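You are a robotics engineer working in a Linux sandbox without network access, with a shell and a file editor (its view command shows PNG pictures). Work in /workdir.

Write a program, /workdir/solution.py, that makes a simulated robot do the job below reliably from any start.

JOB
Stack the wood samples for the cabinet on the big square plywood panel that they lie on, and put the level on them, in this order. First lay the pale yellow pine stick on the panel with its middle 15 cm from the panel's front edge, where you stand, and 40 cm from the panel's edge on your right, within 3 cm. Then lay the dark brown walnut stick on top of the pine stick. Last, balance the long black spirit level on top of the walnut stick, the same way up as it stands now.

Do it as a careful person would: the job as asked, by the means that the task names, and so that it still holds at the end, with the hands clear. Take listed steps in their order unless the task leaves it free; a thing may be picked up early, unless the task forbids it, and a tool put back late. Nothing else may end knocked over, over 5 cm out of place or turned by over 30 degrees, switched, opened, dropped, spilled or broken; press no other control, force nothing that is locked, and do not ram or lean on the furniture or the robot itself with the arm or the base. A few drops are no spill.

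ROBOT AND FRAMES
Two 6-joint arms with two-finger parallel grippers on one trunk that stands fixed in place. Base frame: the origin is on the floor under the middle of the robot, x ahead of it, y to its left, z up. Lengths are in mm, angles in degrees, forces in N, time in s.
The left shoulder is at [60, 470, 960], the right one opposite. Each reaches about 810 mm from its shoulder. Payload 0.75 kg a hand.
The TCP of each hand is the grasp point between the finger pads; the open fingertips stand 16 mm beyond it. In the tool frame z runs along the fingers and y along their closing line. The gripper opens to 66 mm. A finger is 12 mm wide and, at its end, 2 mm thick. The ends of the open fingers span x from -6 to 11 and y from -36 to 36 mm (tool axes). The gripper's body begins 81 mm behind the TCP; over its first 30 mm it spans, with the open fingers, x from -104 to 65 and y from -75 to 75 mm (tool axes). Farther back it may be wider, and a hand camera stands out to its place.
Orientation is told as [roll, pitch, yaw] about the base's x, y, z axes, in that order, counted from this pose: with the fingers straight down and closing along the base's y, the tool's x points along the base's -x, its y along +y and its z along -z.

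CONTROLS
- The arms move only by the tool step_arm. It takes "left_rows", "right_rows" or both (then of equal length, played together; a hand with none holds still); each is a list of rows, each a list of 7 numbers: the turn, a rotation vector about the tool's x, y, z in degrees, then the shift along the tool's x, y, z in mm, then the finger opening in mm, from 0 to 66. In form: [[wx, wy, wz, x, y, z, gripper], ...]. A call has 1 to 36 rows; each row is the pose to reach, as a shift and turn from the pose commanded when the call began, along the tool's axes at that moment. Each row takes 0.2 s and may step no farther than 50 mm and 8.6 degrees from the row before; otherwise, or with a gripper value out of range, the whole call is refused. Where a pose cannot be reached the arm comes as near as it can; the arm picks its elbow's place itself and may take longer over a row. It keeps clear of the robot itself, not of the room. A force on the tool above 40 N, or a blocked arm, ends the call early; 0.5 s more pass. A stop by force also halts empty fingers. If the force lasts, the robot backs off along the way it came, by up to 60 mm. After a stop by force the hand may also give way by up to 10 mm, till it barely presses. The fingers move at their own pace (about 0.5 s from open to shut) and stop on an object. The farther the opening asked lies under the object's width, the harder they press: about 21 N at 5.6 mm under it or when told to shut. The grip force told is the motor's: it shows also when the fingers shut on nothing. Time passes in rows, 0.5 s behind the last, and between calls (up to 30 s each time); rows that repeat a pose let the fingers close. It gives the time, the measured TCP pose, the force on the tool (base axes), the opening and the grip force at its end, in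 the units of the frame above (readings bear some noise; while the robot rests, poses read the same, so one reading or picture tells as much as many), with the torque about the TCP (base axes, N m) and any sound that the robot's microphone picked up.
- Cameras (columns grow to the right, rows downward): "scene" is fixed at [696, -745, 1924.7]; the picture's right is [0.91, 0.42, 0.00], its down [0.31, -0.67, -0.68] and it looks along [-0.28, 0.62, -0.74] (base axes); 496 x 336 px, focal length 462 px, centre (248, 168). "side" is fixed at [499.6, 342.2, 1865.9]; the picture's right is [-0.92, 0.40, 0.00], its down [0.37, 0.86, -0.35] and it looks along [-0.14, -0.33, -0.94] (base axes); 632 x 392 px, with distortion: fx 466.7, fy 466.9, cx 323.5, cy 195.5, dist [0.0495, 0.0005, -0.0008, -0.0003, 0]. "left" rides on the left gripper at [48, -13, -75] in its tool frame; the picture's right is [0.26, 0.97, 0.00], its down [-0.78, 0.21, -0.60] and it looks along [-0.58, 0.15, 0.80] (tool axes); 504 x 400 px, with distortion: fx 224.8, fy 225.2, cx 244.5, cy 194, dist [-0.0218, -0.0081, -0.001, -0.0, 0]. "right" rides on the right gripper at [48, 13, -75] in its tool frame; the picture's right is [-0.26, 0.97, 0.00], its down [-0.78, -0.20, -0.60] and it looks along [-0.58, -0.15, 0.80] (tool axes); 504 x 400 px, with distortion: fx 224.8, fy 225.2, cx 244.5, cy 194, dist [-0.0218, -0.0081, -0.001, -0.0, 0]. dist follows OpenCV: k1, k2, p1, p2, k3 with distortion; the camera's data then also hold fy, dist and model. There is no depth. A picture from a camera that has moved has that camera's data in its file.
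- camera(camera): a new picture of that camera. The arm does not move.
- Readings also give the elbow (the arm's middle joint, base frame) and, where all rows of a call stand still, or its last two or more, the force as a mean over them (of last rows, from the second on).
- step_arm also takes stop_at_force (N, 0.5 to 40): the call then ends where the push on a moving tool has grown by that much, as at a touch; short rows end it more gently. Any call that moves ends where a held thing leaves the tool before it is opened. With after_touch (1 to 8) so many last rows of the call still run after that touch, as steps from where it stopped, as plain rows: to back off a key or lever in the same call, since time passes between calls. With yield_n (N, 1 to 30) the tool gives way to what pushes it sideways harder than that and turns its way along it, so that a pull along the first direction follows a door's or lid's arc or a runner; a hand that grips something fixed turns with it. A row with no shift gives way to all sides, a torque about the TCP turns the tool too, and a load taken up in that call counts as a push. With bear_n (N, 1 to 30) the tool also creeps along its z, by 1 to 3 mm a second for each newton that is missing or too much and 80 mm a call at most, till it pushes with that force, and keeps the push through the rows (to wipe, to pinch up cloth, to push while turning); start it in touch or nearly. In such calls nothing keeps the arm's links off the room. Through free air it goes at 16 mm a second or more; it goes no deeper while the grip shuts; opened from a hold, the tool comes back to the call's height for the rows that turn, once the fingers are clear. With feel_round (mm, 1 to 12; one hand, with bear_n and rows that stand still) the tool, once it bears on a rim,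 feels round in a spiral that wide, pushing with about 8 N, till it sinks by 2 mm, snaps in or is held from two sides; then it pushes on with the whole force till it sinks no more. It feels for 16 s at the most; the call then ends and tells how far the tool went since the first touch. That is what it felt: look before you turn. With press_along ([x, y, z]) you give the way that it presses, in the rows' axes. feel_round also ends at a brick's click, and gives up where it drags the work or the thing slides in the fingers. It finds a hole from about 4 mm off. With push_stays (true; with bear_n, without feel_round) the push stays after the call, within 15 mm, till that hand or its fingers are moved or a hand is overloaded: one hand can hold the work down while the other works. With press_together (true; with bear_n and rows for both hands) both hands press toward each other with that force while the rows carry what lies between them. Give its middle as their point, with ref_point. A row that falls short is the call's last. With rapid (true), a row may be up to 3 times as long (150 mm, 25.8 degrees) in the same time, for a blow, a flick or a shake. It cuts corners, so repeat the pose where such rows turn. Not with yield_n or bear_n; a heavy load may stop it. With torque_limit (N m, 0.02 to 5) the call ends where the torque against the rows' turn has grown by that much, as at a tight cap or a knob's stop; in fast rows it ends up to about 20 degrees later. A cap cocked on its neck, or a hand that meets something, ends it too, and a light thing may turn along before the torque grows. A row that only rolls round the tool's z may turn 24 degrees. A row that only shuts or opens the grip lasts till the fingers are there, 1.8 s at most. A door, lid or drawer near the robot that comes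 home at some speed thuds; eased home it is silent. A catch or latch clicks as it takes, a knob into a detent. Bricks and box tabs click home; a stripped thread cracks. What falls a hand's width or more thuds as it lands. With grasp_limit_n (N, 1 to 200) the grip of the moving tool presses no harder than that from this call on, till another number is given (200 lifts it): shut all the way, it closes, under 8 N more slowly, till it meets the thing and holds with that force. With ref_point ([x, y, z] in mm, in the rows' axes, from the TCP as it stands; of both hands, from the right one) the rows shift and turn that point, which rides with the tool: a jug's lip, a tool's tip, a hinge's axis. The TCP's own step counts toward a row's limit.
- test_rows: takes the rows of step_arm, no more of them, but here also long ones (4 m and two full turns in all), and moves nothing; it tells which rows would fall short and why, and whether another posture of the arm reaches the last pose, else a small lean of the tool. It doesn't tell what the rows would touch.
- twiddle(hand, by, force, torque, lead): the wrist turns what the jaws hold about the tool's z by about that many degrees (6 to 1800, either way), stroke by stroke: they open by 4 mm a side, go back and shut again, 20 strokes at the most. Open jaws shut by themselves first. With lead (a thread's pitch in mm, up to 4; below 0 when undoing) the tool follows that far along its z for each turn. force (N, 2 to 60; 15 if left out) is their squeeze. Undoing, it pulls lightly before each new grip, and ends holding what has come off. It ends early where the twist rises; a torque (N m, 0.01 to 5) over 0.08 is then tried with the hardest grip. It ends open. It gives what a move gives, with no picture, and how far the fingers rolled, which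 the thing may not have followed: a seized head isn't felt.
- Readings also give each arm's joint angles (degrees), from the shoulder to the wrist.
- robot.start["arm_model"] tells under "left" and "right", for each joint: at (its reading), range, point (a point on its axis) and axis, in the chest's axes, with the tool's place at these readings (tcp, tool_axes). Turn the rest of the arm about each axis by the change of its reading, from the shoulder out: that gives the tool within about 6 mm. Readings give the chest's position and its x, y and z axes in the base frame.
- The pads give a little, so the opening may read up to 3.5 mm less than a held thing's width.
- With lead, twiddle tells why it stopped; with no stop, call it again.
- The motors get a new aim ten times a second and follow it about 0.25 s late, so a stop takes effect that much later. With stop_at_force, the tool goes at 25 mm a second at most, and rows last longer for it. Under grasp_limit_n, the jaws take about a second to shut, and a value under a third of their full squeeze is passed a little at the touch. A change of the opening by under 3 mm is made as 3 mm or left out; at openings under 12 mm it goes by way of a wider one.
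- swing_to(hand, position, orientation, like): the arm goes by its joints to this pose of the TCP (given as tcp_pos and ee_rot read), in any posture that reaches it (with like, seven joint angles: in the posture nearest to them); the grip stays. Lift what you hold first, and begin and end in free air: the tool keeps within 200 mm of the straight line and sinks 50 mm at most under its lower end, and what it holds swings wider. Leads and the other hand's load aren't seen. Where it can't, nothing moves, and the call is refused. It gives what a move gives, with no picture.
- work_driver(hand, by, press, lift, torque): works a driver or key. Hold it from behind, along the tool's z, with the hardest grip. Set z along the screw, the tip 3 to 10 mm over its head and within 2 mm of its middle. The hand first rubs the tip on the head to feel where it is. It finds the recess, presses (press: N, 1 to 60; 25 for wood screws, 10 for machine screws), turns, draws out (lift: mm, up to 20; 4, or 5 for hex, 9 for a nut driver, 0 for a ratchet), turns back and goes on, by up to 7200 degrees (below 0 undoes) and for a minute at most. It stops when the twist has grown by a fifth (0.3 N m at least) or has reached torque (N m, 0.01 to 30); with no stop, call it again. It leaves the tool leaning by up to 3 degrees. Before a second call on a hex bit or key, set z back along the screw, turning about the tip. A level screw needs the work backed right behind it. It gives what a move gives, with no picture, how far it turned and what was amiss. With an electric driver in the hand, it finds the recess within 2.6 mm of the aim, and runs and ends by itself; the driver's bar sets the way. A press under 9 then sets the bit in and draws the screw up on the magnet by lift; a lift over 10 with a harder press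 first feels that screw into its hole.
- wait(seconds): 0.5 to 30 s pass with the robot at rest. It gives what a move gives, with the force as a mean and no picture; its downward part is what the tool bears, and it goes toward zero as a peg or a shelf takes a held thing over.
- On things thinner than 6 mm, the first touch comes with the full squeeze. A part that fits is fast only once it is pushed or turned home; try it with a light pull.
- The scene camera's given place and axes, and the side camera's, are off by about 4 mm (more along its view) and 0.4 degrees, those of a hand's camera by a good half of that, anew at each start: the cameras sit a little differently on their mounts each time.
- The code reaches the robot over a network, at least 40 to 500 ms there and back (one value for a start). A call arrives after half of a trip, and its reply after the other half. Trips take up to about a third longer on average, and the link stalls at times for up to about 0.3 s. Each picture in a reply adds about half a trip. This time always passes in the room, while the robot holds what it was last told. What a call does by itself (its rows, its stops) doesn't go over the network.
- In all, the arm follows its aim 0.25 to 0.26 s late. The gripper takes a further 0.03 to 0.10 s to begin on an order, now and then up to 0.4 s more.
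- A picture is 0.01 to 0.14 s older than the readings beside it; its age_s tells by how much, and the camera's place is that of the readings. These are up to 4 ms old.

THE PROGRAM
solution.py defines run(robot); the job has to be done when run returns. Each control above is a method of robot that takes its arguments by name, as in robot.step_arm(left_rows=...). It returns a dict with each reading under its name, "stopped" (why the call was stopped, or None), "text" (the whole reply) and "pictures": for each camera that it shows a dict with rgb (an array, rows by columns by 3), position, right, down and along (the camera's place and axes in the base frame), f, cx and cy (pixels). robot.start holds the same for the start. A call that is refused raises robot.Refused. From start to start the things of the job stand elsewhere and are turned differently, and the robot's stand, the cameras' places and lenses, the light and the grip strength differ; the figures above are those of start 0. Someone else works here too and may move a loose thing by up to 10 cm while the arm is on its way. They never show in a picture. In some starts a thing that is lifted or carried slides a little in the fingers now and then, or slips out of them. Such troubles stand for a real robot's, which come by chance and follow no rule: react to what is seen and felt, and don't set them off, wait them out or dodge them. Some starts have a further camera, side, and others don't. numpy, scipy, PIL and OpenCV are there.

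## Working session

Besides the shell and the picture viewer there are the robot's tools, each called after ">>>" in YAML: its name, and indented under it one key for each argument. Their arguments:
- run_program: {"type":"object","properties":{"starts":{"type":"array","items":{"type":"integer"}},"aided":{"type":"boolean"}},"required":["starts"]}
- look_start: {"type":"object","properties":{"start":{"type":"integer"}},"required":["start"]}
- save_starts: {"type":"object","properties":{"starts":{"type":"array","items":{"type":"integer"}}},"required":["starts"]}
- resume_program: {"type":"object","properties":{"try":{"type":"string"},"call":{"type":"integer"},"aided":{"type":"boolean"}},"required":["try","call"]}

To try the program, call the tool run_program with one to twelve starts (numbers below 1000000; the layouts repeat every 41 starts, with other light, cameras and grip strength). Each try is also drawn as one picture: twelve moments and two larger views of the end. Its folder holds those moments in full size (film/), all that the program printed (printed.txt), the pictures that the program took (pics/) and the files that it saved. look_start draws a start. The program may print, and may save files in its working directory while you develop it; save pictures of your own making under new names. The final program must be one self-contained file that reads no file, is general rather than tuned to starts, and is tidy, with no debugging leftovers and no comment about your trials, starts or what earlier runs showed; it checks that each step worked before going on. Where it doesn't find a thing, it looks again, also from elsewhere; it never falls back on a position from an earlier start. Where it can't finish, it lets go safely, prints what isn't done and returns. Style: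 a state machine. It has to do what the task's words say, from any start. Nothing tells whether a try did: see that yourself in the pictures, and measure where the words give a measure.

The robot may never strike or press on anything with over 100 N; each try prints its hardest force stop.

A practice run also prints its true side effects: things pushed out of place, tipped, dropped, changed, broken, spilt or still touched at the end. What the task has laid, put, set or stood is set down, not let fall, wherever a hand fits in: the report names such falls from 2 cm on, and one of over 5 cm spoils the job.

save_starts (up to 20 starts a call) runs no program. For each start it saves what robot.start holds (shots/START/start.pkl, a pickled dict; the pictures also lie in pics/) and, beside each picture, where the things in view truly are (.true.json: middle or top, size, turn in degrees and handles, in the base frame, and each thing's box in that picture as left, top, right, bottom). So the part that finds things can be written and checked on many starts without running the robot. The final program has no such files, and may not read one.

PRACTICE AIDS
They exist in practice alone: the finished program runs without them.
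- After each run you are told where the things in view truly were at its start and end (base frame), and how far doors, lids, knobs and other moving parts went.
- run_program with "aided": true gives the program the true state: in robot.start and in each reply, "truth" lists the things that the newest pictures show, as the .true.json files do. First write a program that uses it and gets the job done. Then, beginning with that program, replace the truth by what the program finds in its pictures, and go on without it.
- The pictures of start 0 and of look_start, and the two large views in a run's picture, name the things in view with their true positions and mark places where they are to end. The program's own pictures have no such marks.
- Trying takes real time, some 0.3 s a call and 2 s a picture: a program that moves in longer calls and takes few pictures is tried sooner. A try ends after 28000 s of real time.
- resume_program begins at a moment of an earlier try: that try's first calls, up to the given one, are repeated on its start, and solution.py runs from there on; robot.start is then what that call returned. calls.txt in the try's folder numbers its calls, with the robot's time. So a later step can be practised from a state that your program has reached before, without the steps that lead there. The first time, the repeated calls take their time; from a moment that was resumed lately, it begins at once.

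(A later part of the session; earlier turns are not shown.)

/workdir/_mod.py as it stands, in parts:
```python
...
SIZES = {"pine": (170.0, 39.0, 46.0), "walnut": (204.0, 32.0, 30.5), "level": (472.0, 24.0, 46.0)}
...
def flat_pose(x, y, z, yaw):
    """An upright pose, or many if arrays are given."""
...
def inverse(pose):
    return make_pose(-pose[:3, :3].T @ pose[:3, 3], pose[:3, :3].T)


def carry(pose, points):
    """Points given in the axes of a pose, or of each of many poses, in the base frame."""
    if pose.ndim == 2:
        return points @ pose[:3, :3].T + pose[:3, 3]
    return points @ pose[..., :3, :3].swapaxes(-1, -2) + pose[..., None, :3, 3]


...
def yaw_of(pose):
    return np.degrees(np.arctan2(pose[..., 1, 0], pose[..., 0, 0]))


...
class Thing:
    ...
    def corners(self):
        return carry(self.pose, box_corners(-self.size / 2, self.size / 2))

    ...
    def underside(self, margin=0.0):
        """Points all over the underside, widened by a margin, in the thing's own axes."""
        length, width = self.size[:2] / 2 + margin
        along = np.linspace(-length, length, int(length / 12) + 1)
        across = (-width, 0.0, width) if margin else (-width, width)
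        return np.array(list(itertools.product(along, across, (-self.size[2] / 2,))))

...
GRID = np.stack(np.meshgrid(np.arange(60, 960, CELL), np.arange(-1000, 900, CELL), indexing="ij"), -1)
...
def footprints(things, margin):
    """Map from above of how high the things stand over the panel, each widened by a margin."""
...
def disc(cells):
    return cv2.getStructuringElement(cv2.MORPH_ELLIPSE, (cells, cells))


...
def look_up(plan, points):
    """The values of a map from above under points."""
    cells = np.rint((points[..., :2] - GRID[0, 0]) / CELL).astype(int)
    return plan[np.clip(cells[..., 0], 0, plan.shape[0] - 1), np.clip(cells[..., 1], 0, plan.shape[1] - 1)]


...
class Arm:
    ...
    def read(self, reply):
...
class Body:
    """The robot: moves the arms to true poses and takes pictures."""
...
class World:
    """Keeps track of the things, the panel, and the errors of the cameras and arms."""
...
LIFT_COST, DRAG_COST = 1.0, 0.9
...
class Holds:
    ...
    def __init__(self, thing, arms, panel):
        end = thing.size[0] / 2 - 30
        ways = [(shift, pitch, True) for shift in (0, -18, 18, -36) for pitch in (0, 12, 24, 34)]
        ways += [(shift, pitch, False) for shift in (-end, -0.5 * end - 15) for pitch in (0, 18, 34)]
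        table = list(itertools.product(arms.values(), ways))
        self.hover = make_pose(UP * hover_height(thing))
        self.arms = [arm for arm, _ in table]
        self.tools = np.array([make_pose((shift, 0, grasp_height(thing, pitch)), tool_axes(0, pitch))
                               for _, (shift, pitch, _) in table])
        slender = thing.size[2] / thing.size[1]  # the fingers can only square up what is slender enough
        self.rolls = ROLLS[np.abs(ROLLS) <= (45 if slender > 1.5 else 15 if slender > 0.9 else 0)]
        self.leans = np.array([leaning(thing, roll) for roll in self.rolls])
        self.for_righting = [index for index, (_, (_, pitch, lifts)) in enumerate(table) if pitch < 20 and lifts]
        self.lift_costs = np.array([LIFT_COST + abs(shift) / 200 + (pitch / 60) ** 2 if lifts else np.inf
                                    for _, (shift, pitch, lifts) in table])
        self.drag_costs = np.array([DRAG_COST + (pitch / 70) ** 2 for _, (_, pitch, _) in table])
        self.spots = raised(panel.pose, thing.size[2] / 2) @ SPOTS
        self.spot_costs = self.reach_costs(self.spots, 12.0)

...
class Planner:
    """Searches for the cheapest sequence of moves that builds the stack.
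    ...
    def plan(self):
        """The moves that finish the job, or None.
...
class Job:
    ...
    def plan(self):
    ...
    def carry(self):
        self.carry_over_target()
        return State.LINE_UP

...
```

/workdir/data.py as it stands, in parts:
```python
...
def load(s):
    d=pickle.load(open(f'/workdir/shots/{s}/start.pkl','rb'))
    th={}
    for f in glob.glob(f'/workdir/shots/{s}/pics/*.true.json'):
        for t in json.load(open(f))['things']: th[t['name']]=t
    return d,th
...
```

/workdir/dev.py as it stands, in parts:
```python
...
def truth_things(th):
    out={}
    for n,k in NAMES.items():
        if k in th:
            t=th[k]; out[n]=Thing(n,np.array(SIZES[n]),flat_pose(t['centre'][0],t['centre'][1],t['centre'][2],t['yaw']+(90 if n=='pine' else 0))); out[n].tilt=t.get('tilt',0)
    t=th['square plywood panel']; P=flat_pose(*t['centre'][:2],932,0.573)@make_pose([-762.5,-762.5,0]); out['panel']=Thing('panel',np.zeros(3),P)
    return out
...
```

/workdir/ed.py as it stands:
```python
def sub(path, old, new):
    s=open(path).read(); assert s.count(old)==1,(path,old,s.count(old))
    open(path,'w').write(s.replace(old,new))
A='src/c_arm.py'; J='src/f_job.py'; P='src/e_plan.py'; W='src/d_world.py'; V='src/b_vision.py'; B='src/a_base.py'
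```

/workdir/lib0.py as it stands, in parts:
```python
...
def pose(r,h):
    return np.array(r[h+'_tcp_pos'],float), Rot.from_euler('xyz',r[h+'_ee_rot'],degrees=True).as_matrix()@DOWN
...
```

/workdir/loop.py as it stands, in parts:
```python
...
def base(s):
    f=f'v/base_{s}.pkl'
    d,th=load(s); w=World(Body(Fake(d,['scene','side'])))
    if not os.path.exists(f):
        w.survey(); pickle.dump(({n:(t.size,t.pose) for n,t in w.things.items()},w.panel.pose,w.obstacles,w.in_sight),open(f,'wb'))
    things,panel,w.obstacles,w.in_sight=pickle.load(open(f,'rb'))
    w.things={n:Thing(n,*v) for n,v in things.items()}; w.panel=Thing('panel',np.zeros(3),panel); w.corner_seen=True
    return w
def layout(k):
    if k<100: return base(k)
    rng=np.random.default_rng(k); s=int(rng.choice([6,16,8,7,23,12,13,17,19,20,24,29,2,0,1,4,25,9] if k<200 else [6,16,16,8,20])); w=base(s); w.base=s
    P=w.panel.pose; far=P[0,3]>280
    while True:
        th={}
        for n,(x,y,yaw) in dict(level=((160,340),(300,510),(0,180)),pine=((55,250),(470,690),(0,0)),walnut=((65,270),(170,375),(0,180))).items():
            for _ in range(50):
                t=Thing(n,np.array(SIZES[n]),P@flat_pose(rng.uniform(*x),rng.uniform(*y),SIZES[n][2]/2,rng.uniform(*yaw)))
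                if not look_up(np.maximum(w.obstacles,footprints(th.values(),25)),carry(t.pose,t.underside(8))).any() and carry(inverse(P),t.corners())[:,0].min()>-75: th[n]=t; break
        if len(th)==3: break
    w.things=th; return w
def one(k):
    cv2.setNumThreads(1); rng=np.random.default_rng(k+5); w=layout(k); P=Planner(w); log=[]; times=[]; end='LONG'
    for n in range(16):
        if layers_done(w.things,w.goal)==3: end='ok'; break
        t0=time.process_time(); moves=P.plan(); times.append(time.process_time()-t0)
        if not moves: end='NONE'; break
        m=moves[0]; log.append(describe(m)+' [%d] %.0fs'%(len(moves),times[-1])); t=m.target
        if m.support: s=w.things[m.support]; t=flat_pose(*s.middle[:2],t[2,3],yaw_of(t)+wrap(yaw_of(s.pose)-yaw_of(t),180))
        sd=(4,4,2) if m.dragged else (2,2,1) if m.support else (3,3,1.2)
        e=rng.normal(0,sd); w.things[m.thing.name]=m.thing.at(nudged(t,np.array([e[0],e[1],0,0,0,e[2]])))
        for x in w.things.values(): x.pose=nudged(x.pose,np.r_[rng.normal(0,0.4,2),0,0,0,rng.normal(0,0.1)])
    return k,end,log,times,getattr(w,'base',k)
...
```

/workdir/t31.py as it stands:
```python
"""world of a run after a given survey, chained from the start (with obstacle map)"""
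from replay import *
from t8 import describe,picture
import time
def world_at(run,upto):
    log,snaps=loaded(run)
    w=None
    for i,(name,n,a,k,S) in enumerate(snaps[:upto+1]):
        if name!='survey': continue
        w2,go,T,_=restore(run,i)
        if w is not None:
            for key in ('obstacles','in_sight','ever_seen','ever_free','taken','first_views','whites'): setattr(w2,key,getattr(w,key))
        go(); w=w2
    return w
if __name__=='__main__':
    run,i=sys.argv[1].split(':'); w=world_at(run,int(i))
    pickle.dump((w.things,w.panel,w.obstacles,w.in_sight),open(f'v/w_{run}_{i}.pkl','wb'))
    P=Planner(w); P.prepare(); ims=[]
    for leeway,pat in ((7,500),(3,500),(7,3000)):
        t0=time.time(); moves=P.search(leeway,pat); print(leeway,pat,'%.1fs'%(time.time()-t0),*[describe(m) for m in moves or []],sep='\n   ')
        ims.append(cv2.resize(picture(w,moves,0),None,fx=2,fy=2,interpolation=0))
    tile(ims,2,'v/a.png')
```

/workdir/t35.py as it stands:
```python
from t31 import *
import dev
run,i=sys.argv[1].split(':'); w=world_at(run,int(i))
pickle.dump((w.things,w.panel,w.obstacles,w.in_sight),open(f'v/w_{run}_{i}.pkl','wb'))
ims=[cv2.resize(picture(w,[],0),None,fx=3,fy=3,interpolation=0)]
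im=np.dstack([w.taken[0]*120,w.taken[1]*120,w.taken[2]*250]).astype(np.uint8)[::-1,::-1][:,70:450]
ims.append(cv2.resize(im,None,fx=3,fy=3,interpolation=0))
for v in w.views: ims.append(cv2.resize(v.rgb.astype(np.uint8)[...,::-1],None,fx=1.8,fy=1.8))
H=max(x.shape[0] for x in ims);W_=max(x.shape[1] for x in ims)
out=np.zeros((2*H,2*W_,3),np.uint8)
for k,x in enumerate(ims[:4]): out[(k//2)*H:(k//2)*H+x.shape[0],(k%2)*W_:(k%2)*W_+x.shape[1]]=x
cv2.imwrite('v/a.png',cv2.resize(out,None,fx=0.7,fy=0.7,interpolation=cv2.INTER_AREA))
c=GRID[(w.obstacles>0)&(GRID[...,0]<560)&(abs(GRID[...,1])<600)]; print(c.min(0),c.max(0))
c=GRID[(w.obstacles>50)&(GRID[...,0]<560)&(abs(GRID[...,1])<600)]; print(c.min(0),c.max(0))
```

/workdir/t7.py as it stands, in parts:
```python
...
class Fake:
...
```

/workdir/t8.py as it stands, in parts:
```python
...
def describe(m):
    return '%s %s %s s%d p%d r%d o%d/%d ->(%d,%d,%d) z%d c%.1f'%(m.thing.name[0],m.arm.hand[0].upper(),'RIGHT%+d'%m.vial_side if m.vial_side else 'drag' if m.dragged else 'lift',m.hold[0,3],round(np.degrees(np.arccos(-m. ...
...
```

>>> save_starts:
  starts: [30,31,32,33,34,35,36,37,38,39,40,75]

```text
shots/30: start.pkl, pics/000_scene.true.json, pics/000_right.true.json, pics/000_left.true.json, pics/000_side.true.json
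shots/31: start.pkl, pics/000_scene.true.json, pics/000_right.true.json, pics/000_left.true.json, pics/000_side.true.json
shots/32: start.pkl, pics/000_scene.true.json, pics/000_right.true.json, pics/000_left.true.json, pics/000_side.true.json
shots/33: start.pkl, pics/000_scene.true.json, pics/000_right.true.json, pics/000_left.true.json, pics/000_side.true.json
shots/34: start.pkl, pics/000_scene.true.json, pics/000_right.true.json, pics/000_left.true.json, pics/000_side.true.json
shots/35: start.pkl, pics/000_scene.true.json, pics/000_right.true.json, pics/000_left.true.json, pics/000_side.true.json
shots/36: start.pkl, pics/000_scene.true.json, pics/000_right.true.json, pics/000_left.true.json, pics/000_side.true.json
shots/37: start.pkl, pics/000_scene.true.json, pics/000_right.true.json, pics/000_left.true.json, pics/000_side.true.json
shots/38: start.pkl, pics/000_scene.true.json, pics/000_right.true.json, pics/000_left.true.json, pics/000_side.true.json
shots/39: start.pkl, pics/000_scene.true.json, pics/000_right.true.json, pics/000_left.true.json, pics/000_side.true.json
shots/40: start.pkl, pics/000_scene.true.json, pics/000_right.true.json, pics/000_left.true.json, pics/000_side.true.json
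shots/75: start.pkl, pics/000_scene.true.json, pics/000_right.true.json, pics/000_left.true.json, pics/000_side.true.json
```

```bash
cd /workdir && export OMP_NUM_THREADS=1 && cat t8.py | head -60 && cat data.py && python t35.py 033_start75:0
```

```text
import sys,time
from t7 import *
def describe(m):
    return '%s %s %s s%d p%d r%d o%d/%d ->(%d,%d,%d) z%d c%.1f'%(m.thing.name[0],m.arm.hand[0].upper(),'RIGHT%+d'%m.vial_side if m.vial_side else 'drag' if m.dragged else 'lift',m.hold[0,3],round(np.degrees(np.arccos(-m.hold[2,2]))),round(turn_of(m.lean[:3,:3])[0]),m.opening,m.release_opening,*m.target[:2,3],yaw_of(m.target),max(0,m.travel_z-m.thing.middle[2]),m.cost)
def picture(w,moves,s):
    im=np.dstack([w.in_sight*60,footprints(w.things.values(),0)*3,w.obstacles*3.5]).astype(np.uint8)
    for i,m in enumerate(moves or []):
        c=(m.thing.at(m.target).corners()[:,:2]-GRID[0,0])/CELL
        cv2.polylines(im,[cv2.convexHull(c[:,::-1].round().astype(np.int32))],True,(255,255,0) if m.dragged else (255,255,255),1)
        p=(np.array([m.grasp(m.thing.pose)[:2,3],(m.target@m.hold)[:2,3]])-GRID[0,0])/CELL
        cv2.arrowedLine(im,tuple(p[0,::-1].astype(int)),tuple(p[1,::-1].astype(int)),(0,200,255),1)
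    im=im[::-1,::-1][:,70:450].copy(); cv2.putText(im,str(s),(5,215),0,0.6,(255,255,255)); return im
if __name__=='__main__':
    cams=sys.argv[1].split(','); ims=[]; holds={}
    for s in ([int(x) for x in sys.argv[2].split(',')] if len(sys.argv)>2 else STARTS):
        w,th=world_of(s,cams)
        if len(w.things)<3: print(s,'lost'); continue
        t0=time.time(); P=Planner(w); moves=P.plan()
        print(s,'%.1fs'%(time.time()-t0),' | '.join(describe(m) for m in moves) if moves else None,flush=True)
        ims.append(picture(w,moves,s))
    tile(ims,5,'v/a.png')
import pickle, json, glob, os
import numpy as np
def load(s):
    d=pickle.load(open(f'/workdir/shots/{s}/start.pkl','rb'))
    th={}
    for f in glob.glob(f'/workdir/shots/{s}/pics/*.true.json'):
        for t in json.load(open(f))['things']: th[t['name']]=t
    return d,th
STARTS=sorted(int(x) for x in os.listdir('/workdir/shots'))
[408. 296.] [464. 368.]
[424. 296.] [464. 360.]
```

View /workdir/v/a.png

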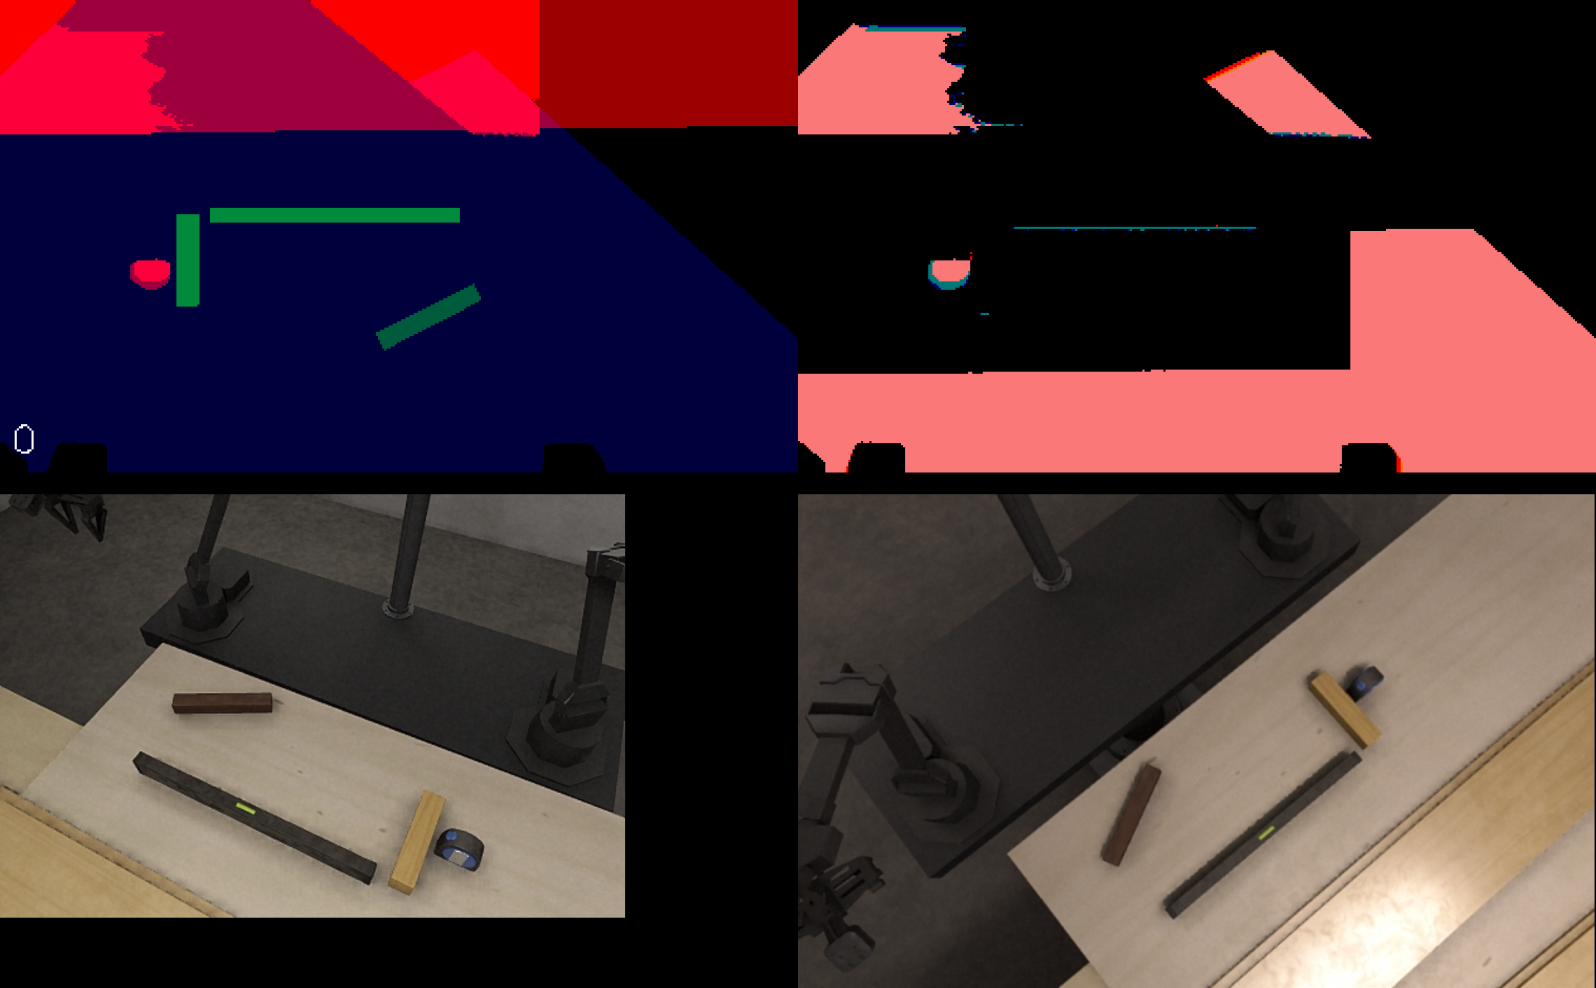

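```bash
cd /workdir && export OMP_NUM_THREADS=1 && python -c "
from data import *
for s in (34,75):
    d,th=load(s)
    print(s,[ (n,t.get('centre'),t.get('size'),t.get('yaw')) for n,t in th.items()])
"; cat t7.py | head -30
```

```text
34 [('pine offcut', [464.0, 262.0, 955.0], [39.0, 170.0, 46.0], -90.0), ('square plywood panel', [1014.0, 339.0, 926.0], [1525.0, 1525.0, 12.0], -89.0), ('walnut offcut', [358.0, -196.0, 947.0], [204.0, 32.0, 31.0], 117.0), ('spirit level', [550.0, -20.0, 955.0], [472.0, 24.0, 46.0], -90.0), ('tape measure', [450.0, 330.0, 965.0], [72.0, 32.0, 67.0], -90.0)]
75 [('pine offcut', [464.0, 262.0, 955.0], [39.0, 170.0, 46.0], -90.0), ('square plywood panel', [1014.0, 339.0, 926.0], [1525.0, 1525.0, 12.0], -89.0), ('walnut offcut', [358.0, -196.0, 947.0], [204.0, 32.0, 31.0], 117.0), ('spirit level', [550.0, -20.0, 955.0], [472.0, 24.0, 46.0], -90.0), ('tape measure', [450.0, 330.0, 965.0], [72.0, 32.0, 67.0], -90.0)]
import sys,time
from dev import *
np.set_printoptions(precision=1,suppress=True,linewidth=200)
class Fake:
    def __init__(s,d,cams): s.start=dict(d); s.start['pictures']={k:v for k,v in d['pictures'].items() if k in cams or k in HANDS}
    def camera(s,camera): return s.start
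def world_of(s,cams):
    d,th=load(s); b=Body(Fake(d,cams)); w=World(b); w.survey(); return w,th
if __name__=='__main__':
    cams=sys.argv[1].split(','); ims=[]
    for s in STARTS:
        t0=time.time(); w,th=world_of(s,cams); T=truth_things(th)
        g=carry(T['panel'].pose,np.array([150,400,0.])); 
        print(s,'%.1fs'%(time.time()-t0),'corner',w.corner_seen,'goal',(w.goal-g)[:2],{n:((t.middle-T[n].middle)[:2].round().tolist(),round(float(wrap(yaw_of(t.pose)-yaw_of(T[n].pose),180)),1)) for n,t in w.things.items() if n in T},'LOST' if len(w.things)<3 else '')
        im=np.dstack([w.in_sight*70,footprints(w.things.values(),0)*4,w.obstacles*3.5]).astype(np.uint8)[::-1,::-1].copy()
        P=T['panel'].pose@make_pose([762.5-564,762.5-9,0]); c=(P[:2,3]-GRID[0,0])/CELL
        cv2.rectangle(im,(int(474-c[1]-9),int(224-c[0]-4)),(int(474-c[1]+9),int(224-c[0]+4)),(255,255,255),1)
        cv2.putText(im,str(s),(5,215),0,0.6,(255,255,255)); ims.append(im[:,50:430])
    tile(ims,5,'v/a.png')
```

```bash
cd /workdir && export OMP_NUM_THREADS=1 && cp -r src src_bak033 && cat > t37.py <<'E'
"""plan from saved worlds: python t37.py file..."""
import pickle
from t8 import *
def world_from(f):
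    d,th=load(0); w=World(Body(Fake(d,['scene','side'])))
    w.things,w.panel,w.obstacles,w.in_sight=pickle.load(open(f,'rb')); w.corner_seen=True
    return w
if __name__=='__main__':
  for f in sys.argv[1:]:
    w=world_from(f); t0=time.time(); moves=Planner(w).plan(); print(f,'%.0fs'%(time.time()-t0),*[describe(m) for m in moves or []],sep='\n   ')
E
python - <<'E'
from ed import *
sub(P,"for shift in (-end, -0.5 * end - 15) for pitch in (0, 18, 34)]\n","for shift in (-end, -0.5 * end - 15) for pitch in (0, 18, 34)]\n        ways += [(shift, pitch, False) for shift in (-end - 14, end) for pitch in (0, 24)]\n")
E
ls v/w_*; python t37.py v/w_033_start75_0.pkl
```

```text
v/w_025_start98_1.pkl
v/w_033_start75_0.pkl
v/w_033_start75_0.pkl
   1s
   l R drag s-220 p24 r0 o54/54 ->(530,-232,90) z0 c1.2
   p L drag s55 p0 r0 o66/66 ->(317,65,45) z0 c1.2
   p R lift s0 p24 r0 o66/66 ->(401,-33,70) z42 c1.4
   w R lift s0 p24 r0 o62/62 ->(401,-33,70) z87 c1.3
   l R lift s-18 p24 r0 o54/54 ->(401,-33,70) z118 c1.4
```

```bash
cd /workdir && export OMP_NUM_THREADS=1 && python - <<'E'
s=open('loop.py').read()
s=s.replace("w=layout(k); P=Planner(w); log=[]","w=layout(k); inflate(w); P=Planner(w); log=[]")
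s=s.replace("def one(k):","""def inflate(w):
    n=[int(a[3:]) for a in sys.argv if a.startswith('fat')]
    if n:
        o=w.obstacles; big=cv2.dilate(o,disc(2*n[0]+1)); big=np.maximum(big,np.roll(big,-n[0],0))
        big[footprints(w.things.values(),12)>0]=0; big[GRID[...,0]>600]=0; w.obstacles=np.maximum(o,big)
def one(k):""")
open('loop.py','w').write(s)
E
time python loop.py 0-40; time python loop.py 0-40 fat2
```

```text
ok 41 of 41 moves 4.73 time 4.2 rolled 0.51 drags 1.61
ok 41 of 41 moves 4.73 time 4.6 rolled 0.54 drags 1.61
real	1m41.968s
user	3m18.778s
sys	0m0.579s

real	1m39.222s
user	3m12.722s
sys	0m0.521s
```

```bash
cd /workdir && export OMP_NUM_THREADS=1 && python - <<'E'
from ed import *
sub(P,"""        self.drag_costs = np.array([DRAG_COST + (pitch / 70) ** 2 for _, (_, pitch, _) in table])""",
"""        self.drag_costs = np.array([DRAG_COST + (pitch / 70) ** 2 + 0.4 * (not -end <= shift < end)
                                    for _, (shift, pitch, _) in table])""")
E
cat > t38.py <<'E'
from dev import *
np.set_printoptions(precision=0,suppress=True,linewidth=200)
def rim(t):
    l,w=t.size[:2]/2; a=np.linspace(-l,l,int(l)); b=np.linspace(-w,w,int(w))
    p=np.vstack([np.c_[a,a*0+w],np.c_[a,a*0-w],np.c_[b*0+l,b],np.c_[b*0-l,b]]); return carry(t.pose,np.c_[p,p[:,0]*0])[:,:2]
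for s in range(41):
    d,th=load(s); T=truth_things(th); P=T.pop('panel')
    if 'tape measure' in th:
        t=th['tape measure']; T['tape']=Thing('tape',np.array(t['size']),flat_pose(*t['centre'],t['yaw']))
    g={a[0]+b[0]:np.linalg.norm(rim(T[a])[:,None]-rim(T[b])[None],axis=-1).min() for a,b in itertools.combinations(T,2)}
    print(s,int(P.pose[0,3]),' '.join('%s(%d,%d,%d)'%(n[0],*carry(inverse(P.pose),t.middle)[:2],yaw_of(t.pose)%180) for n,t in T.items()),{k:int(v) for k,v in g.items() if v<50})
E
python t38.py
```

```text
0 259 p(143,529,0) w(110,303,5) l(338,365,98) t(198,759,90) {}
1 259 p(103,640,0) w(123,261,56) l(264,305,98) t(198,759,90) {}
2 309 p(248,685,0) w(161,272,158) l(320,386,82) {'pl': 44, 'wl': 25}
3 259 p(158,510,0) w(132,177,120) l(295,495,83) t(198,759,90) {'pl': 38}
4 259 p(113,647,0) w(109,312,55) l(304,294,95) t(198,759,90) {}
5 259 p(170,542,0) w(68,319,134) l(294,408,90) t(198,759,90) {'pl': 29}
6 359 p(176,624,0) w(132,179,164) l(198,452,11) {}
7 359 p(93,607,0) w(141,338,15) l(309,382,88) {}
8 359 p(140,471,0) w(104,222,148) l(332,503,77) t(198,759,90) {}
9 259 p(111,579,0) w(132,265,143) l(285,426,90) t(198,759,90) {'wl': 47}
10 259 p(118,687,0) w(85,215,54) l(321,434,101) t(198,759,90) {'pt': 16}
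11 259 p(85,587,0) w(151,285,74) l(339,391,94) t(198,759,90) {}
12 309 p(73,521,0) w(178,206,64) l(344,333,73) t(198,759,90) {}
13 309 p(212,482,0) w(226,274,143) l(182,417,5) t(198,759,90) {'pl': 24}
14 259 p(102,561,0) w(206,284,103) l(327,415,101) t(198,759,90) {}
15 359 p(149,631,0) w(237,271,93) l(176,339,87) {'pl': 36, 'wl': 26}
16 359 p(221,648,0) w(132,196,6) l(220,403,145) {}
17 309 p(86,517,0) w(231,285,80) l(343,322,94) t(198,759,90) {}
18 259 p(256,686,0) w(103,343,119) l(261,379,91) t(198,759,90) {'pt': 16}
19 309 p(108,503,0) w(198,170,88) l(316,453,80) t(198,759,90) {'wl': 44}
20 309 p(155,680,0) w(119,372,54) l(307,430,91) t(198,759,90) {'pt': 23}
21 259 p(243,679,0) w(156,174,81) l(258,370,89) t(198,759,90) {'pt': 23}
22 259 p(97,549,0) w(137,304,145) l(336,456,104) t(198,759,90) {}
23 359 p(126,638,0) w(194,347,136) l(343,411,100) t(198,759,90) {}
24 309 p(158,572,0) w(269,213,25) l(200,415,156) t(198,759,90) {}
25 259 p(67,524,0) w(115,290,4) l(325,420,100) t(198,759,90) {}
26 259 p(69,684,0) w(153,187,104) l(282,349,92) t(198,759,90) {'pt': 33}
27 259 p(137,546,0) w(75,305,102) l(317,493,97) t(198,759,90) {}
28 309 p(60,534,0) w(167,323,17) l(332,368,87) t(198,759,90) {'wl': 48}
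29 309 p(206,578,0) w(146,181,177) l(168,383,178) t(198,759,90) {}
30 259 p(139,673,0) w(180,247,113) l(294,408,90) t(198,759,90) {'pt': 30, 'wl': 48}
31 309 p(99,687,0) w(93,264,175) l(216,486,41) t(198,759,90) {'pt': 17, 'wl': 39}
32 259 p(150,688,0) w(106,211,145) l(333,355,106) t(198,759,90) {'pt': 15}
33 259 p(104,658,0) w(150,354,166) l(345,363,107) t(198,759,90) {'pt': 46}
34 259 p(211,691,0) w(101,234,117) l(294,408,90) t(198,759,90) {'pl': 26, 'pt': 12}
35 309 p(64,543,0) w(213,337,65) l(337,400,85) t(198,759,90) {}
36 359 p(164,617,0) w(71,351,129) l(294,408,90) {'pl': 36}
37 309 p(100,602,0) w(68,251,72) l(324,473,77) t(198,759,90) {}
38 259 p(128,628,0) w(182,187,47) l(349,358,88) t(198,759,90) {}
39 309 p(66,630,0) w(66,180,58) l(210,442,37) t(198,759,90) {}
40 259 p(182,584,0) w(70,236,153) l(328,385,95) t(198,759,90) {'pl': 31}
```

```bash
cd /workdir && export OMP_NUM_THREADS=1 && python - <<'E'
s=open('loop.py').read()
s=s.replace("    if k<100: return base(k)\n","""    if k<100: return base(k)
    if k>=1000: return tight(k)
""")
s=s.replace("def layout(k):","""def tight(k):
    rng=np.random.default_rng(k); s=int(rng.choice([8,12,17,31,0,34,10])); w=base(s); w.base=s; P=w.panel.pose
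    tape=Thing('tape',np.array([72,32,67.]),P@flat_pose(198,759,33.5,90))
    while True:
        th={}
        for n,(x,y,yaw) in dict(level=((170,350),(295,505),(70,108)) if rng.random()<.7 else ((160,230),(380,490),(-35,45)),pine=((60,256),(660,692),(0,0)),walnut=((65,270),(170,375),(0,180))).items():
            for _ in range(50):
                t=Thing(n,np.array(SIZES[n]),P@flat_pose(rng.uniform(*x),rng.uniform(*y),SIZES[n][2]/2,rng.uniform(*yaw)))
                if not look_up(np.maximum(footprints([tape],8),footprints(th.values(),20)),carry(t.pose,t.underside(2))).any() and carry(inverse(P),t.corners())[:,0].min()>-75 and carry(inverse(P),t.corners())[:,0].max()<440: th[n]=t; break
        if len(th)==3: break
    w.things=th
    w.obstacles[footprints(th.values(),12)>0]=0
    return w
def layout(k):""")
open('loop.py','w').write(s)
E
time timeout 560 python loop.py 1000-1039 fat2
```

```text
ok 40 of 40 moves 4.55 time 6.6 rolled 0.40 drags 1.38
real	2m17.332s
user	4m25.460s
sys	0m1.636s
```

```bash
cd /workdir && export OMP_NUM_THREADS=1 && cat tr.sh; ls runs | tail -30; grep -n "STAND_UP\|RELEASE\|UPSET\|TEST" runs/033_start74/trace.txt | cut -c1-150 | head -40
```

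```text
#!/bin/bash
# tr.sh RUN from to : compact trace
sed -n $2,$3p runs/$1/trace.txt | sed -E 's/ sd \[[^]]*\]//; s/ (w|p|l)\([-0-9,|.]*\)//g; s/ 0\.[0-9]s//; s/stopped in row.*hand\)://; s/ +/ /g' | cut -c1-${4:-170}
028_start130
028_start131
028_start132
028_start146
029_start30
029_start31
029_start32
029_start33
029_start34
029_start35
029_start36
029_start37
029_start38
029_start39
029_start40
030_start35
031_start35
032_start35
033_start133
033_start71
033_start72
033_start73
033_start74
033_start75
033_start76
033_start77
033_start78
033_start79
033_start80
033_start81
36:RELEASE [ 1.3 -2.0  0.2 -0.0  0.2 -0.4]
90:RELEASE [ 3.1  0.3  1.3  0.6 -0.0 -0.1]
140:RELEASE [ 0.2 -3.1  5.1  0.7  1.0 -0.1]
177:RELEASE [-0.6  1.2  0.7 -0.2 -0.3 -0.2]
203:TEST topple
213:UPSET test: toppled
241:UPSET the level is not in the fingers
274:UPSET the right arm stopped: stopped in row 5 (right hand): the held thing left the tool; the commanded pose is now the measured one
298:UPSET the level is not in the fingers
331:RELEASE [-0.7 -0.1 -0.5 -0.1  0.1 -1.3]
352:STAND_UP 
378:RELEASE [ -0.3 -11.4  -1.7   0.5  -0.2   0.2]
408:TEST topple
417:UPSET test: toppled
440:STAND_UP 
458:RELEASE [  2.0 -15.2   1.2  -2.2  -1.0   0.0]
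516:RELEASE [ 1.9 -0.2  1.7  0.2 -0.1 -0.8]
```

```bash
cd /workdir && ./tr.sh 033_start74 214 275 200; echo ...; ./tr.sh 033_start74 420 475 200
```

```text
RECOVER 
 #174 t250 r n4 g54 [489.3, -324.3, 1058.3] [-44.1, -3.7, 101.3] F [5.8, 3.3, -1.7] w 54.3 0.0 
INSPECT 
 #175 t251 r n2 g54 [489.2, -324.1, 1069.3] [-44.0, -3.6, 101.5] F [0.9, 1.9, -9.1] w 54.3 0.1 
 #176 t253 r n7 g54 [519.2, -325.7, 1117.2] [-3.8, -7.3, 94.4] F [-25.0, -5.9, -15.1] w 54.3 0.1 
 SURVEY[21] 6.5s corner True goal [ 404.2 -126.9] TRUTH p(405,-134,955|-70.0 t0.0) w(401,-132,993|-70.0 t0.0) l(522,-336,944|89.0 t90.0)
SURVEY 
 #180 t263 r n8 g54 [374.8, -462.3, 1129.5] [-4.6, -3.0, 48.5] F [14.3, 1.4, 6.8] w 54.3 0.0 
 #181 t265 r n8 g54 [215.0, -602.9, 1156.3] [-3.9, -1.9, 1.2] F [9.6, -5.2, 9.3] w 54.3 0.1 
 SURVEY[22] corner True goal [ 404.2 -126.9] TRUTH p(405,-134,955|-70.0 t0.0) w(401,-132,993|-70.0 t0.0) l(522,-336,944|89.0 t90.0)
PLAN 
 PLAN 1.9s
 level R drag s0 p0 r0 o66/66 (521,-332,89)->(429,-376,30) z0 c1.1
 level R RIGHT+1 s0 p12 r-18 o66/66 (429,-376,30)->(444,-403,30) z0 c1.1
APPROACH 
 #184 t272 r n13 g66 [523.1, -331.7, 1083.7] [-1.0, 5.2, 90.0] F [-24.4, -8.6, -13.9] w 66.1 0.0 
 #185 t273 r n3 g66 [525.0, -330.9, 1024.0] [0.7, 5.6, 91.3] F [25.1, 8.4, 6.8] w 66.1 0.1 
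 LOOK[23] 1.1s [] err [ 0.8 5.1 -14.8 6.3 2.0 -2.3] TRUTH p(405,-134,955|-70.0 t0.0) w(401,-132,993|-70.0 t0.0) l(522,-336,944|89.0 t90.0)
 #189 t277 r n3 g66 [519.3, -338.2, 998.3] [-1.9, 6.3, 91.4] F [22.7, 7.7, 5.0] w 66.1 0.1 
 LOOK[24] [] err [ 1.6 6.2 -16.6 6.7 2.1 -2.3] TRUTH p(405,-134,955|-70.0 t0.0) w(401,-132,993|-70.0 t0.0) l(522,-336,944|89.0 t90.0)
GRASP 
 #191 t279 r n3 g66 [518.1, -340.6, 985.2] [-2.1, 6.8, 91.3] F [22.9, 6.6, 3.2] w 66.1 0.2 
 #192 t280 r n4 g66 [519.0, -339.9, 980.1] [-2.6, 6.6, 91.3] F [13.4, 4.2, 1.6] w 66.1 0.2 
 #193 t281 r n2 g66 [519.1, -338.9, 978.1] [-2.7, 6.6, 91.5] F [9.9, 1.3, 2.8] w 66.1 0.0 
 #194 t283 r n2 g66 [518.4, -338.3, 976.9] [-2.6, 6.5, 91.5] F [5.7, 2.7, 3.1] w 66.1 0.0 
 #195 t284 r n2 g66 [517.0, -340.0, 975.1] [-1.9, 6.9, 91.7] F [-18.8, -5.8, -4.1] w 66.1 0.0 
 #196 t286 r n4 g0 [517.5, -340.2, 975.0] [-2.0, 6.9, 91.7] F [-3.9, -1.0, 1.4] w 0.0 24.5 
UPSET the level is not in the fingers
RECOVER 
 #197 t288 r n4 g66 [518.1, -340.3, 974.7] [-2.1, 6.8, 91.8] F [-2.9, -0.9, 0.0] w 65.8 0.0 
INSPECT 
 #198 t290 r n9 g66 [517.3, -340.1, 1088.0] [-2.3, 6.8, 91.7] F [-23.2, -8.3, -12.4] w 65.8 0.0 
 #199 t291 r n2 g66 [506.6, -343.6, 1104.1] [-0.5, 7.1, 92.0] F [-6.3, -0.5, -9.1] w 65.8 0.0 
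 SURVEY[25] 10.8s corner True goal [ 404.3 -126.9] TRUTH p(405,-134,955|-70.0 t0.0) w(401,-132,993|-70.0 t0.0) l(522,-336,944|89.0 t90.0)
SURVEY 
 #203 t309 r n25 g66 [214.3, -598.4, 1163.6] [-5.2, -3.1, 1.1] F [5.4, -2.6, 3.3] w 65.8 0.2 
 SURVEY[26] corner True goal [ 404.3 -126.9] TRUTH p(405,-134,955|-70.0 t0.0) w(401,-132,993|-70.0 t0.0) l(522,-336,944|89.0 t90.0)
PLAN 
 PLAN 1.7s
 level R drag s-18 p0 r0 o66/66 (521,-332,89)->(429,-376,30) z0 c1.1
 level R RIGHT+1 s0 p12 r-18 o66/66 (429,-376,30)->(444,-403,30) z0 c1.1
APPROACH 
 #206 t316 r n18 g66 [518.1, -343.8, 1095.1] [-2.3, 6.8, 89.6] F [-24.0, -8.7, -13.3] w 65.8 0.0 
 #207 t318 r n3 g66 [523.4, -343.1, 1032.1] [-0.1, 6.9, 90.7] F [25.4, 8.8, 8.4] w 65.8 0.2 
 LOOK[27] [] err [ 1.9 -5.8 -16.8 7.6 2.3 -1.9] TRUTH p(405,-134,955|-70.0 t0.0) w(401,-132,993|-70.0 t0.0) l(522,-336,944|89.0 t90.0)
 #211 t321 r n4 g66 [519.1, -345.8, 1001.0] [-2.1, 7.4, 90.9] F [23.1, 6.9, 4.6] w 65.8 0.0 
 LOOK[28] [] err [ 2.4 -5.6 -17.5 7.8 2.2 -1.9] TRUTH p(405,-134,955|-70.0 t0.0) w(401,-132,993|-70.0 t0.0) l(522,-336,944|89.0 t90.0)
GRASP 
 #213 t323 r n3 g66 [517.3, -346.8, 986.6] [-2.4, 7.9, 90.9] F [22.5, 7.3, 3.2] w 65.8 0.0 
 #214 t325 r n4 g66 [518.8, -344.8, 982.2] [-3.2, 7.7, 90.8] F [6.6, 1.7, 2.0] w 65.8 0.0 
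 #215 t326 r n2 g66 [518.3, -344.4, 980.5] [-3.0, 7.6, 90.9] F [8.5, 3.1, 6.2] w 65.8 0.1 
 #216 t327 r n2 g66 [517.9, -344.5, 978.6] [-2.9, 7.6, 91.5] F [4.1, 2.3, 5.0] w 65.8 0.1 
 #217 t328 r n2 g66 [516.1, -345.0, 972.5] [-1.4, 7.8, 91.5] F [-17.9, -5.4, -4.2] w 65.8 0.0 
 #218 t330 r n4 g0 [516.6, -345.0, 972.3] [-1.5, 7.7, 91.6] F [-8.3, -2.4, -0.7] w 45.6 32.5 
DRAG [99.6 -7.9 -0.0 0.6 0.4 59.2]
 #219 t332 r n5 g0 [505.5, -348.3, 970.4] [-2.0, 7.7, 85.8] F [19.2, 7.4, 10.1] w 46.2 32.6 
 #220 t334 r n7 g0 [486.8, -353.7, 970.4] [-3.2, 7.3, 75.2] F [18.5, 5.9, 4.8] w 46.2 32.0 
 #221 t336 r n6 g0 [473.7, -358.2, 970.5] [-4.3, 6.6, 66.9] F [19.2, 7.7, 0.2] w 45.6 31.7 
 #222 t338 r n5 g0 [460.2, -364.4, 972.3] [-5.3, 5.8, 59.2] F [19.4, 6.7, -2.0] w 45.6 32.4 
 #223 t340 r n5 g0 [446.4, -369.4, 980.7] [-7.0, 3.9, 51.7] F [3.3, 0.7, 2.4] w 0.0 24.5 the held thing left the tool; the commanded pose is now the measured one 
UPSET the right arm stopped: the held thing left the tool; the commanded pose is now the measured one
RECOVER [34.8 -2.7 8.6 -0.3 -0.7 19.3]
...
INSPECT 
 #346 t536 r n3 g54 [474.2, -446.9, 1070.2] [39.4, -17.1, 18.4] F [0.8, 0.8, -8.4] w 54.3 0.1 
 #347 t538 r n7 g54 [456.9, -409.5, 1103.7] [-6.2, -21.5, 35.5] F [16.1, -0.9, 7.4] w 54.3 0.0 
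 SURVEY[44] 7.3s corner True goal [ 404.3 -127.3] TRUTH p(405,-134,955|-70.0 t0.0) w(401,-132,993|-70.0 t0.0) l(469,-427,944|28.0 t90.0)
SURVEY 
 #351 t549 r n9 g54 [219.7, -602.3, 1147.8] [-4.4, -1.6, 2.9] F [3.3, -0.1, -7.8] w 54.3 0.0 
 SURVEY[45] corner True goal [ 404.3 -127.2] TRUTH p(405,-134,955|-70.0 t0.0) w(401,-132,993|-70.0 t0.0) l(469,-427,944|28.0 t90.0)
PLAN 
 PLAN 1.8s
 level R RIGHT-1 s18 p12 r18 o66/66 (469,-423,27)->(455,-396,27) z0 c1.1
APPROACH 
 #354 t555 r n10 g66 [498.0, -447.7, 1090.3] [11.2, -9.2, 27.1] F [-18.6, 1.2, -10.9] w 66.1 0.2 
 #355 t557 r n4 g66 [501.2, -441.6, 1039.8] [12.6, -9.7, 27.6] F [0.6, 0.0, 4.8] w 66.1 0.0 
 LOOK[46] 1.1s [] err [-1.6 3.2 1.1 4.8 -0.1 -3.3] TRUTH p(405,-134,955|-70.0 t0.0) w(401,-132,993|-70.0 t0.0) l(469,-427,944|28.0 t90.0)
 #359 t561 r n6 g66 [492.8, -431.7, 981.5] [14.3, -9.3, 28.1] F [3.1, -0.4, 7.2] w 66.1 0.1 
 LOOK[47] [] err [-0.8 3.5 0.9 4.8 -0.2 -3.8] TRUTH p(405,-134,955|-70.0 t0.0) w(401,-132,993|-70.0 t0.0) l(469,-427,944|28.0 t90.0)
GRASP 
 #361 t563 r n3 g66 [491.0, -427.5, 968.1] [14.4, -8.9, 28.8] F [2.6, -1.6, 6.8] w 66.1 0.0 
 #362 t564 r n4 g66 [489.2, -423.3, 954.8] [13.9, -9.2, 29.3] F [2.8, -1.3, 5.9] w 66.1 0.1 
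 #363 t566 r n4 g0 [489.0, -422.8, 954.7] [14.0, -9.2, 29.5] F [-1.6, -0.4, 7.0] w 49.3 31.5 
STAND_UP 
 #364 t569 r n5 g0 [486.4, -424.4, 961.8] [14.4, -7.9, 29.8] F [-11.4, -0.1, -10.5] w 46.8 31.7 
 #365 t570 r n4 g0 [488.7, -423.4, 969.0] [14.4, -8.1, 29.6] F [-7.1, -0.5, -11.1] w 46.8 30.6 
 #366 t573 r n11 g0 [484.4, -409.8, 980.5] [-12.4, -8.8, 34.3] F [19.4, 4.1, -2.3] w 46.5 30.7 
 #367 t576 r n11 g0 [473.6, -394.5, 985.8] [-40.2, -7.5, 39.5] F [14.9, 6.0, -5.9] w 46.5 30.4 
 #368 t579 r n11 g0 [465.3, -383.7, 992.5] [-66.3, -4.4, 43.3] F [2.3, -0.2, 1.8] w 46.5 30.2 
 #369 t581 r n4 g0 [464.3, -383.0, 979.2] [-66.5, -1.7, 43.0] F [-8.5, -8.9, -1.3] w 45.9 27.9 
SET_DOWN [ -2.6 -16.3 1.3 -0.6 -0.7 0.7]
 #370 t582 r n3 g0 [466.3, -382.2, 978.8] [-67.0, -1.6, 42.8] F [-12.0, -8.6, 5.2] w 45.9 28.5 
 true [447.0, -425.0, 958.0] tilt 24 yaw 30.0 [932.0, 984.0]
 #372 t584 r n3 g0 [467.0, -381.7, 978.5] [-67.2, -1.6, 43.0] F [-7.2, -6.9, 7.3] w 45.9 28.7 
 true [448.0, -424.0, 958.0] tilt 24 yaw 30.0 [932.0, 984.0]
 #374 t585 r n3 g0 [467.9, -381.1, 978.2] [-67.7, -1.7, 43.1] F [-5.4, -4.6, 11.9] w 45.9 27.8 
 true [449.0, -424.0, 958.0] tilt 24 yaw 30.0 [932.0, 984.0]
 #376 t587 r n3 g0 [468.1, -380.9, 978.1] [-68.0, -1.9, 43.1] F [-0.5, -2.2, 14.3] w 45.9 27.8 
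 true [449.0, -424.0, 958.0] tilt 24 yaw 30.0 [932.0, 984.0]
 #378 t589 r n3 g0 [468.1, -380.6, 978.0] [-68.2, -2.0, 43.3] F [2.5, -3.5, 19.9] w 45.9 27.8 
 true [449.0, -424.0, 958.0] tilt 23 yaw 30.0 [932.0, 984.0]
RELEASE [ 2.0 -15.2 1.2 -2.2 -1.0 0.0]
 #380 t591 r n4 g66 [468.2, -380.7, 981.1] [-69.1, -2.0, 43.5] F [2.9, -1.0, 20.5] w 62.7 0.0 
 true [446.0, -419.0, 957.0] tilt 10 yaw 30.0 [932.0, 982.0]
 #382 t594 r n9 g66 [440.0, -351.4, 981.8] [-68.1, -0.6, 43.2] F [2.6, -6.0, 0.6] w 64.4 0.1 
 true [443.0, -414.0, 955.0] tilt 0 yaw 30.0 [932.0, 978.0]
 #384 t596 r n5 g66 [436.7, -349.1, 999.9] [-67.1, 0.5, 43.3] F [1.3, -0.8, -9.9] w 65.8 0.0 
 true [443.0, -414.0, 955.0] tilt 0 yaw 30.0 [932.0, 978.0]
 #386 t598 r n3 g66 [438.7, -349.0, 1009.7] [-67.7, -0.5, 43.2] F [-1.0, 0.6, -8.3] w 65.8 0.0 
 true [443.0, -414.0, 955.0] tilt 0 yaw 30.0 [932.0, 978.0]
INSPECT 
 #388 t600 r n6 g66 [438.8, -349.5, 1069.9] [-68.1, -0.4, 43.2] F [1.4, 0.1, -8.7] w 65.8 0.0 
 #389 t603 r n13 g66 [470.3, -392.8, 1109.1] [-3.6, -11.5, 32.9] F [-15.6, -1.9, -9.6] w 65.8 0.1 
 SURVEY[48] 8.2s corner True goal [ 404.4 -127.5] TRUTH p(405,-134,955|-70.0 t0.0) w(391,-112,993|-73.0 t0.0) l(443,-414,955|30.0 t0.0)
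SURVEY 
 #393 t615 r n10 g66 [228.7, -602.9, 1151.8] [-4.9, -0.9, 2.3] F [8.8, -4.9, 8.2] w 65.8 0.0 
 SURVEY[49] 1.0s corner True goal [ 404.3 -127.3] TRUTH p(405,-134,955|-70.0 t0.0) w(391,-112,993|-73.0 t0.0) l(443,-414,955|30.0 t0.0)
PLAN 
 PLAN
```

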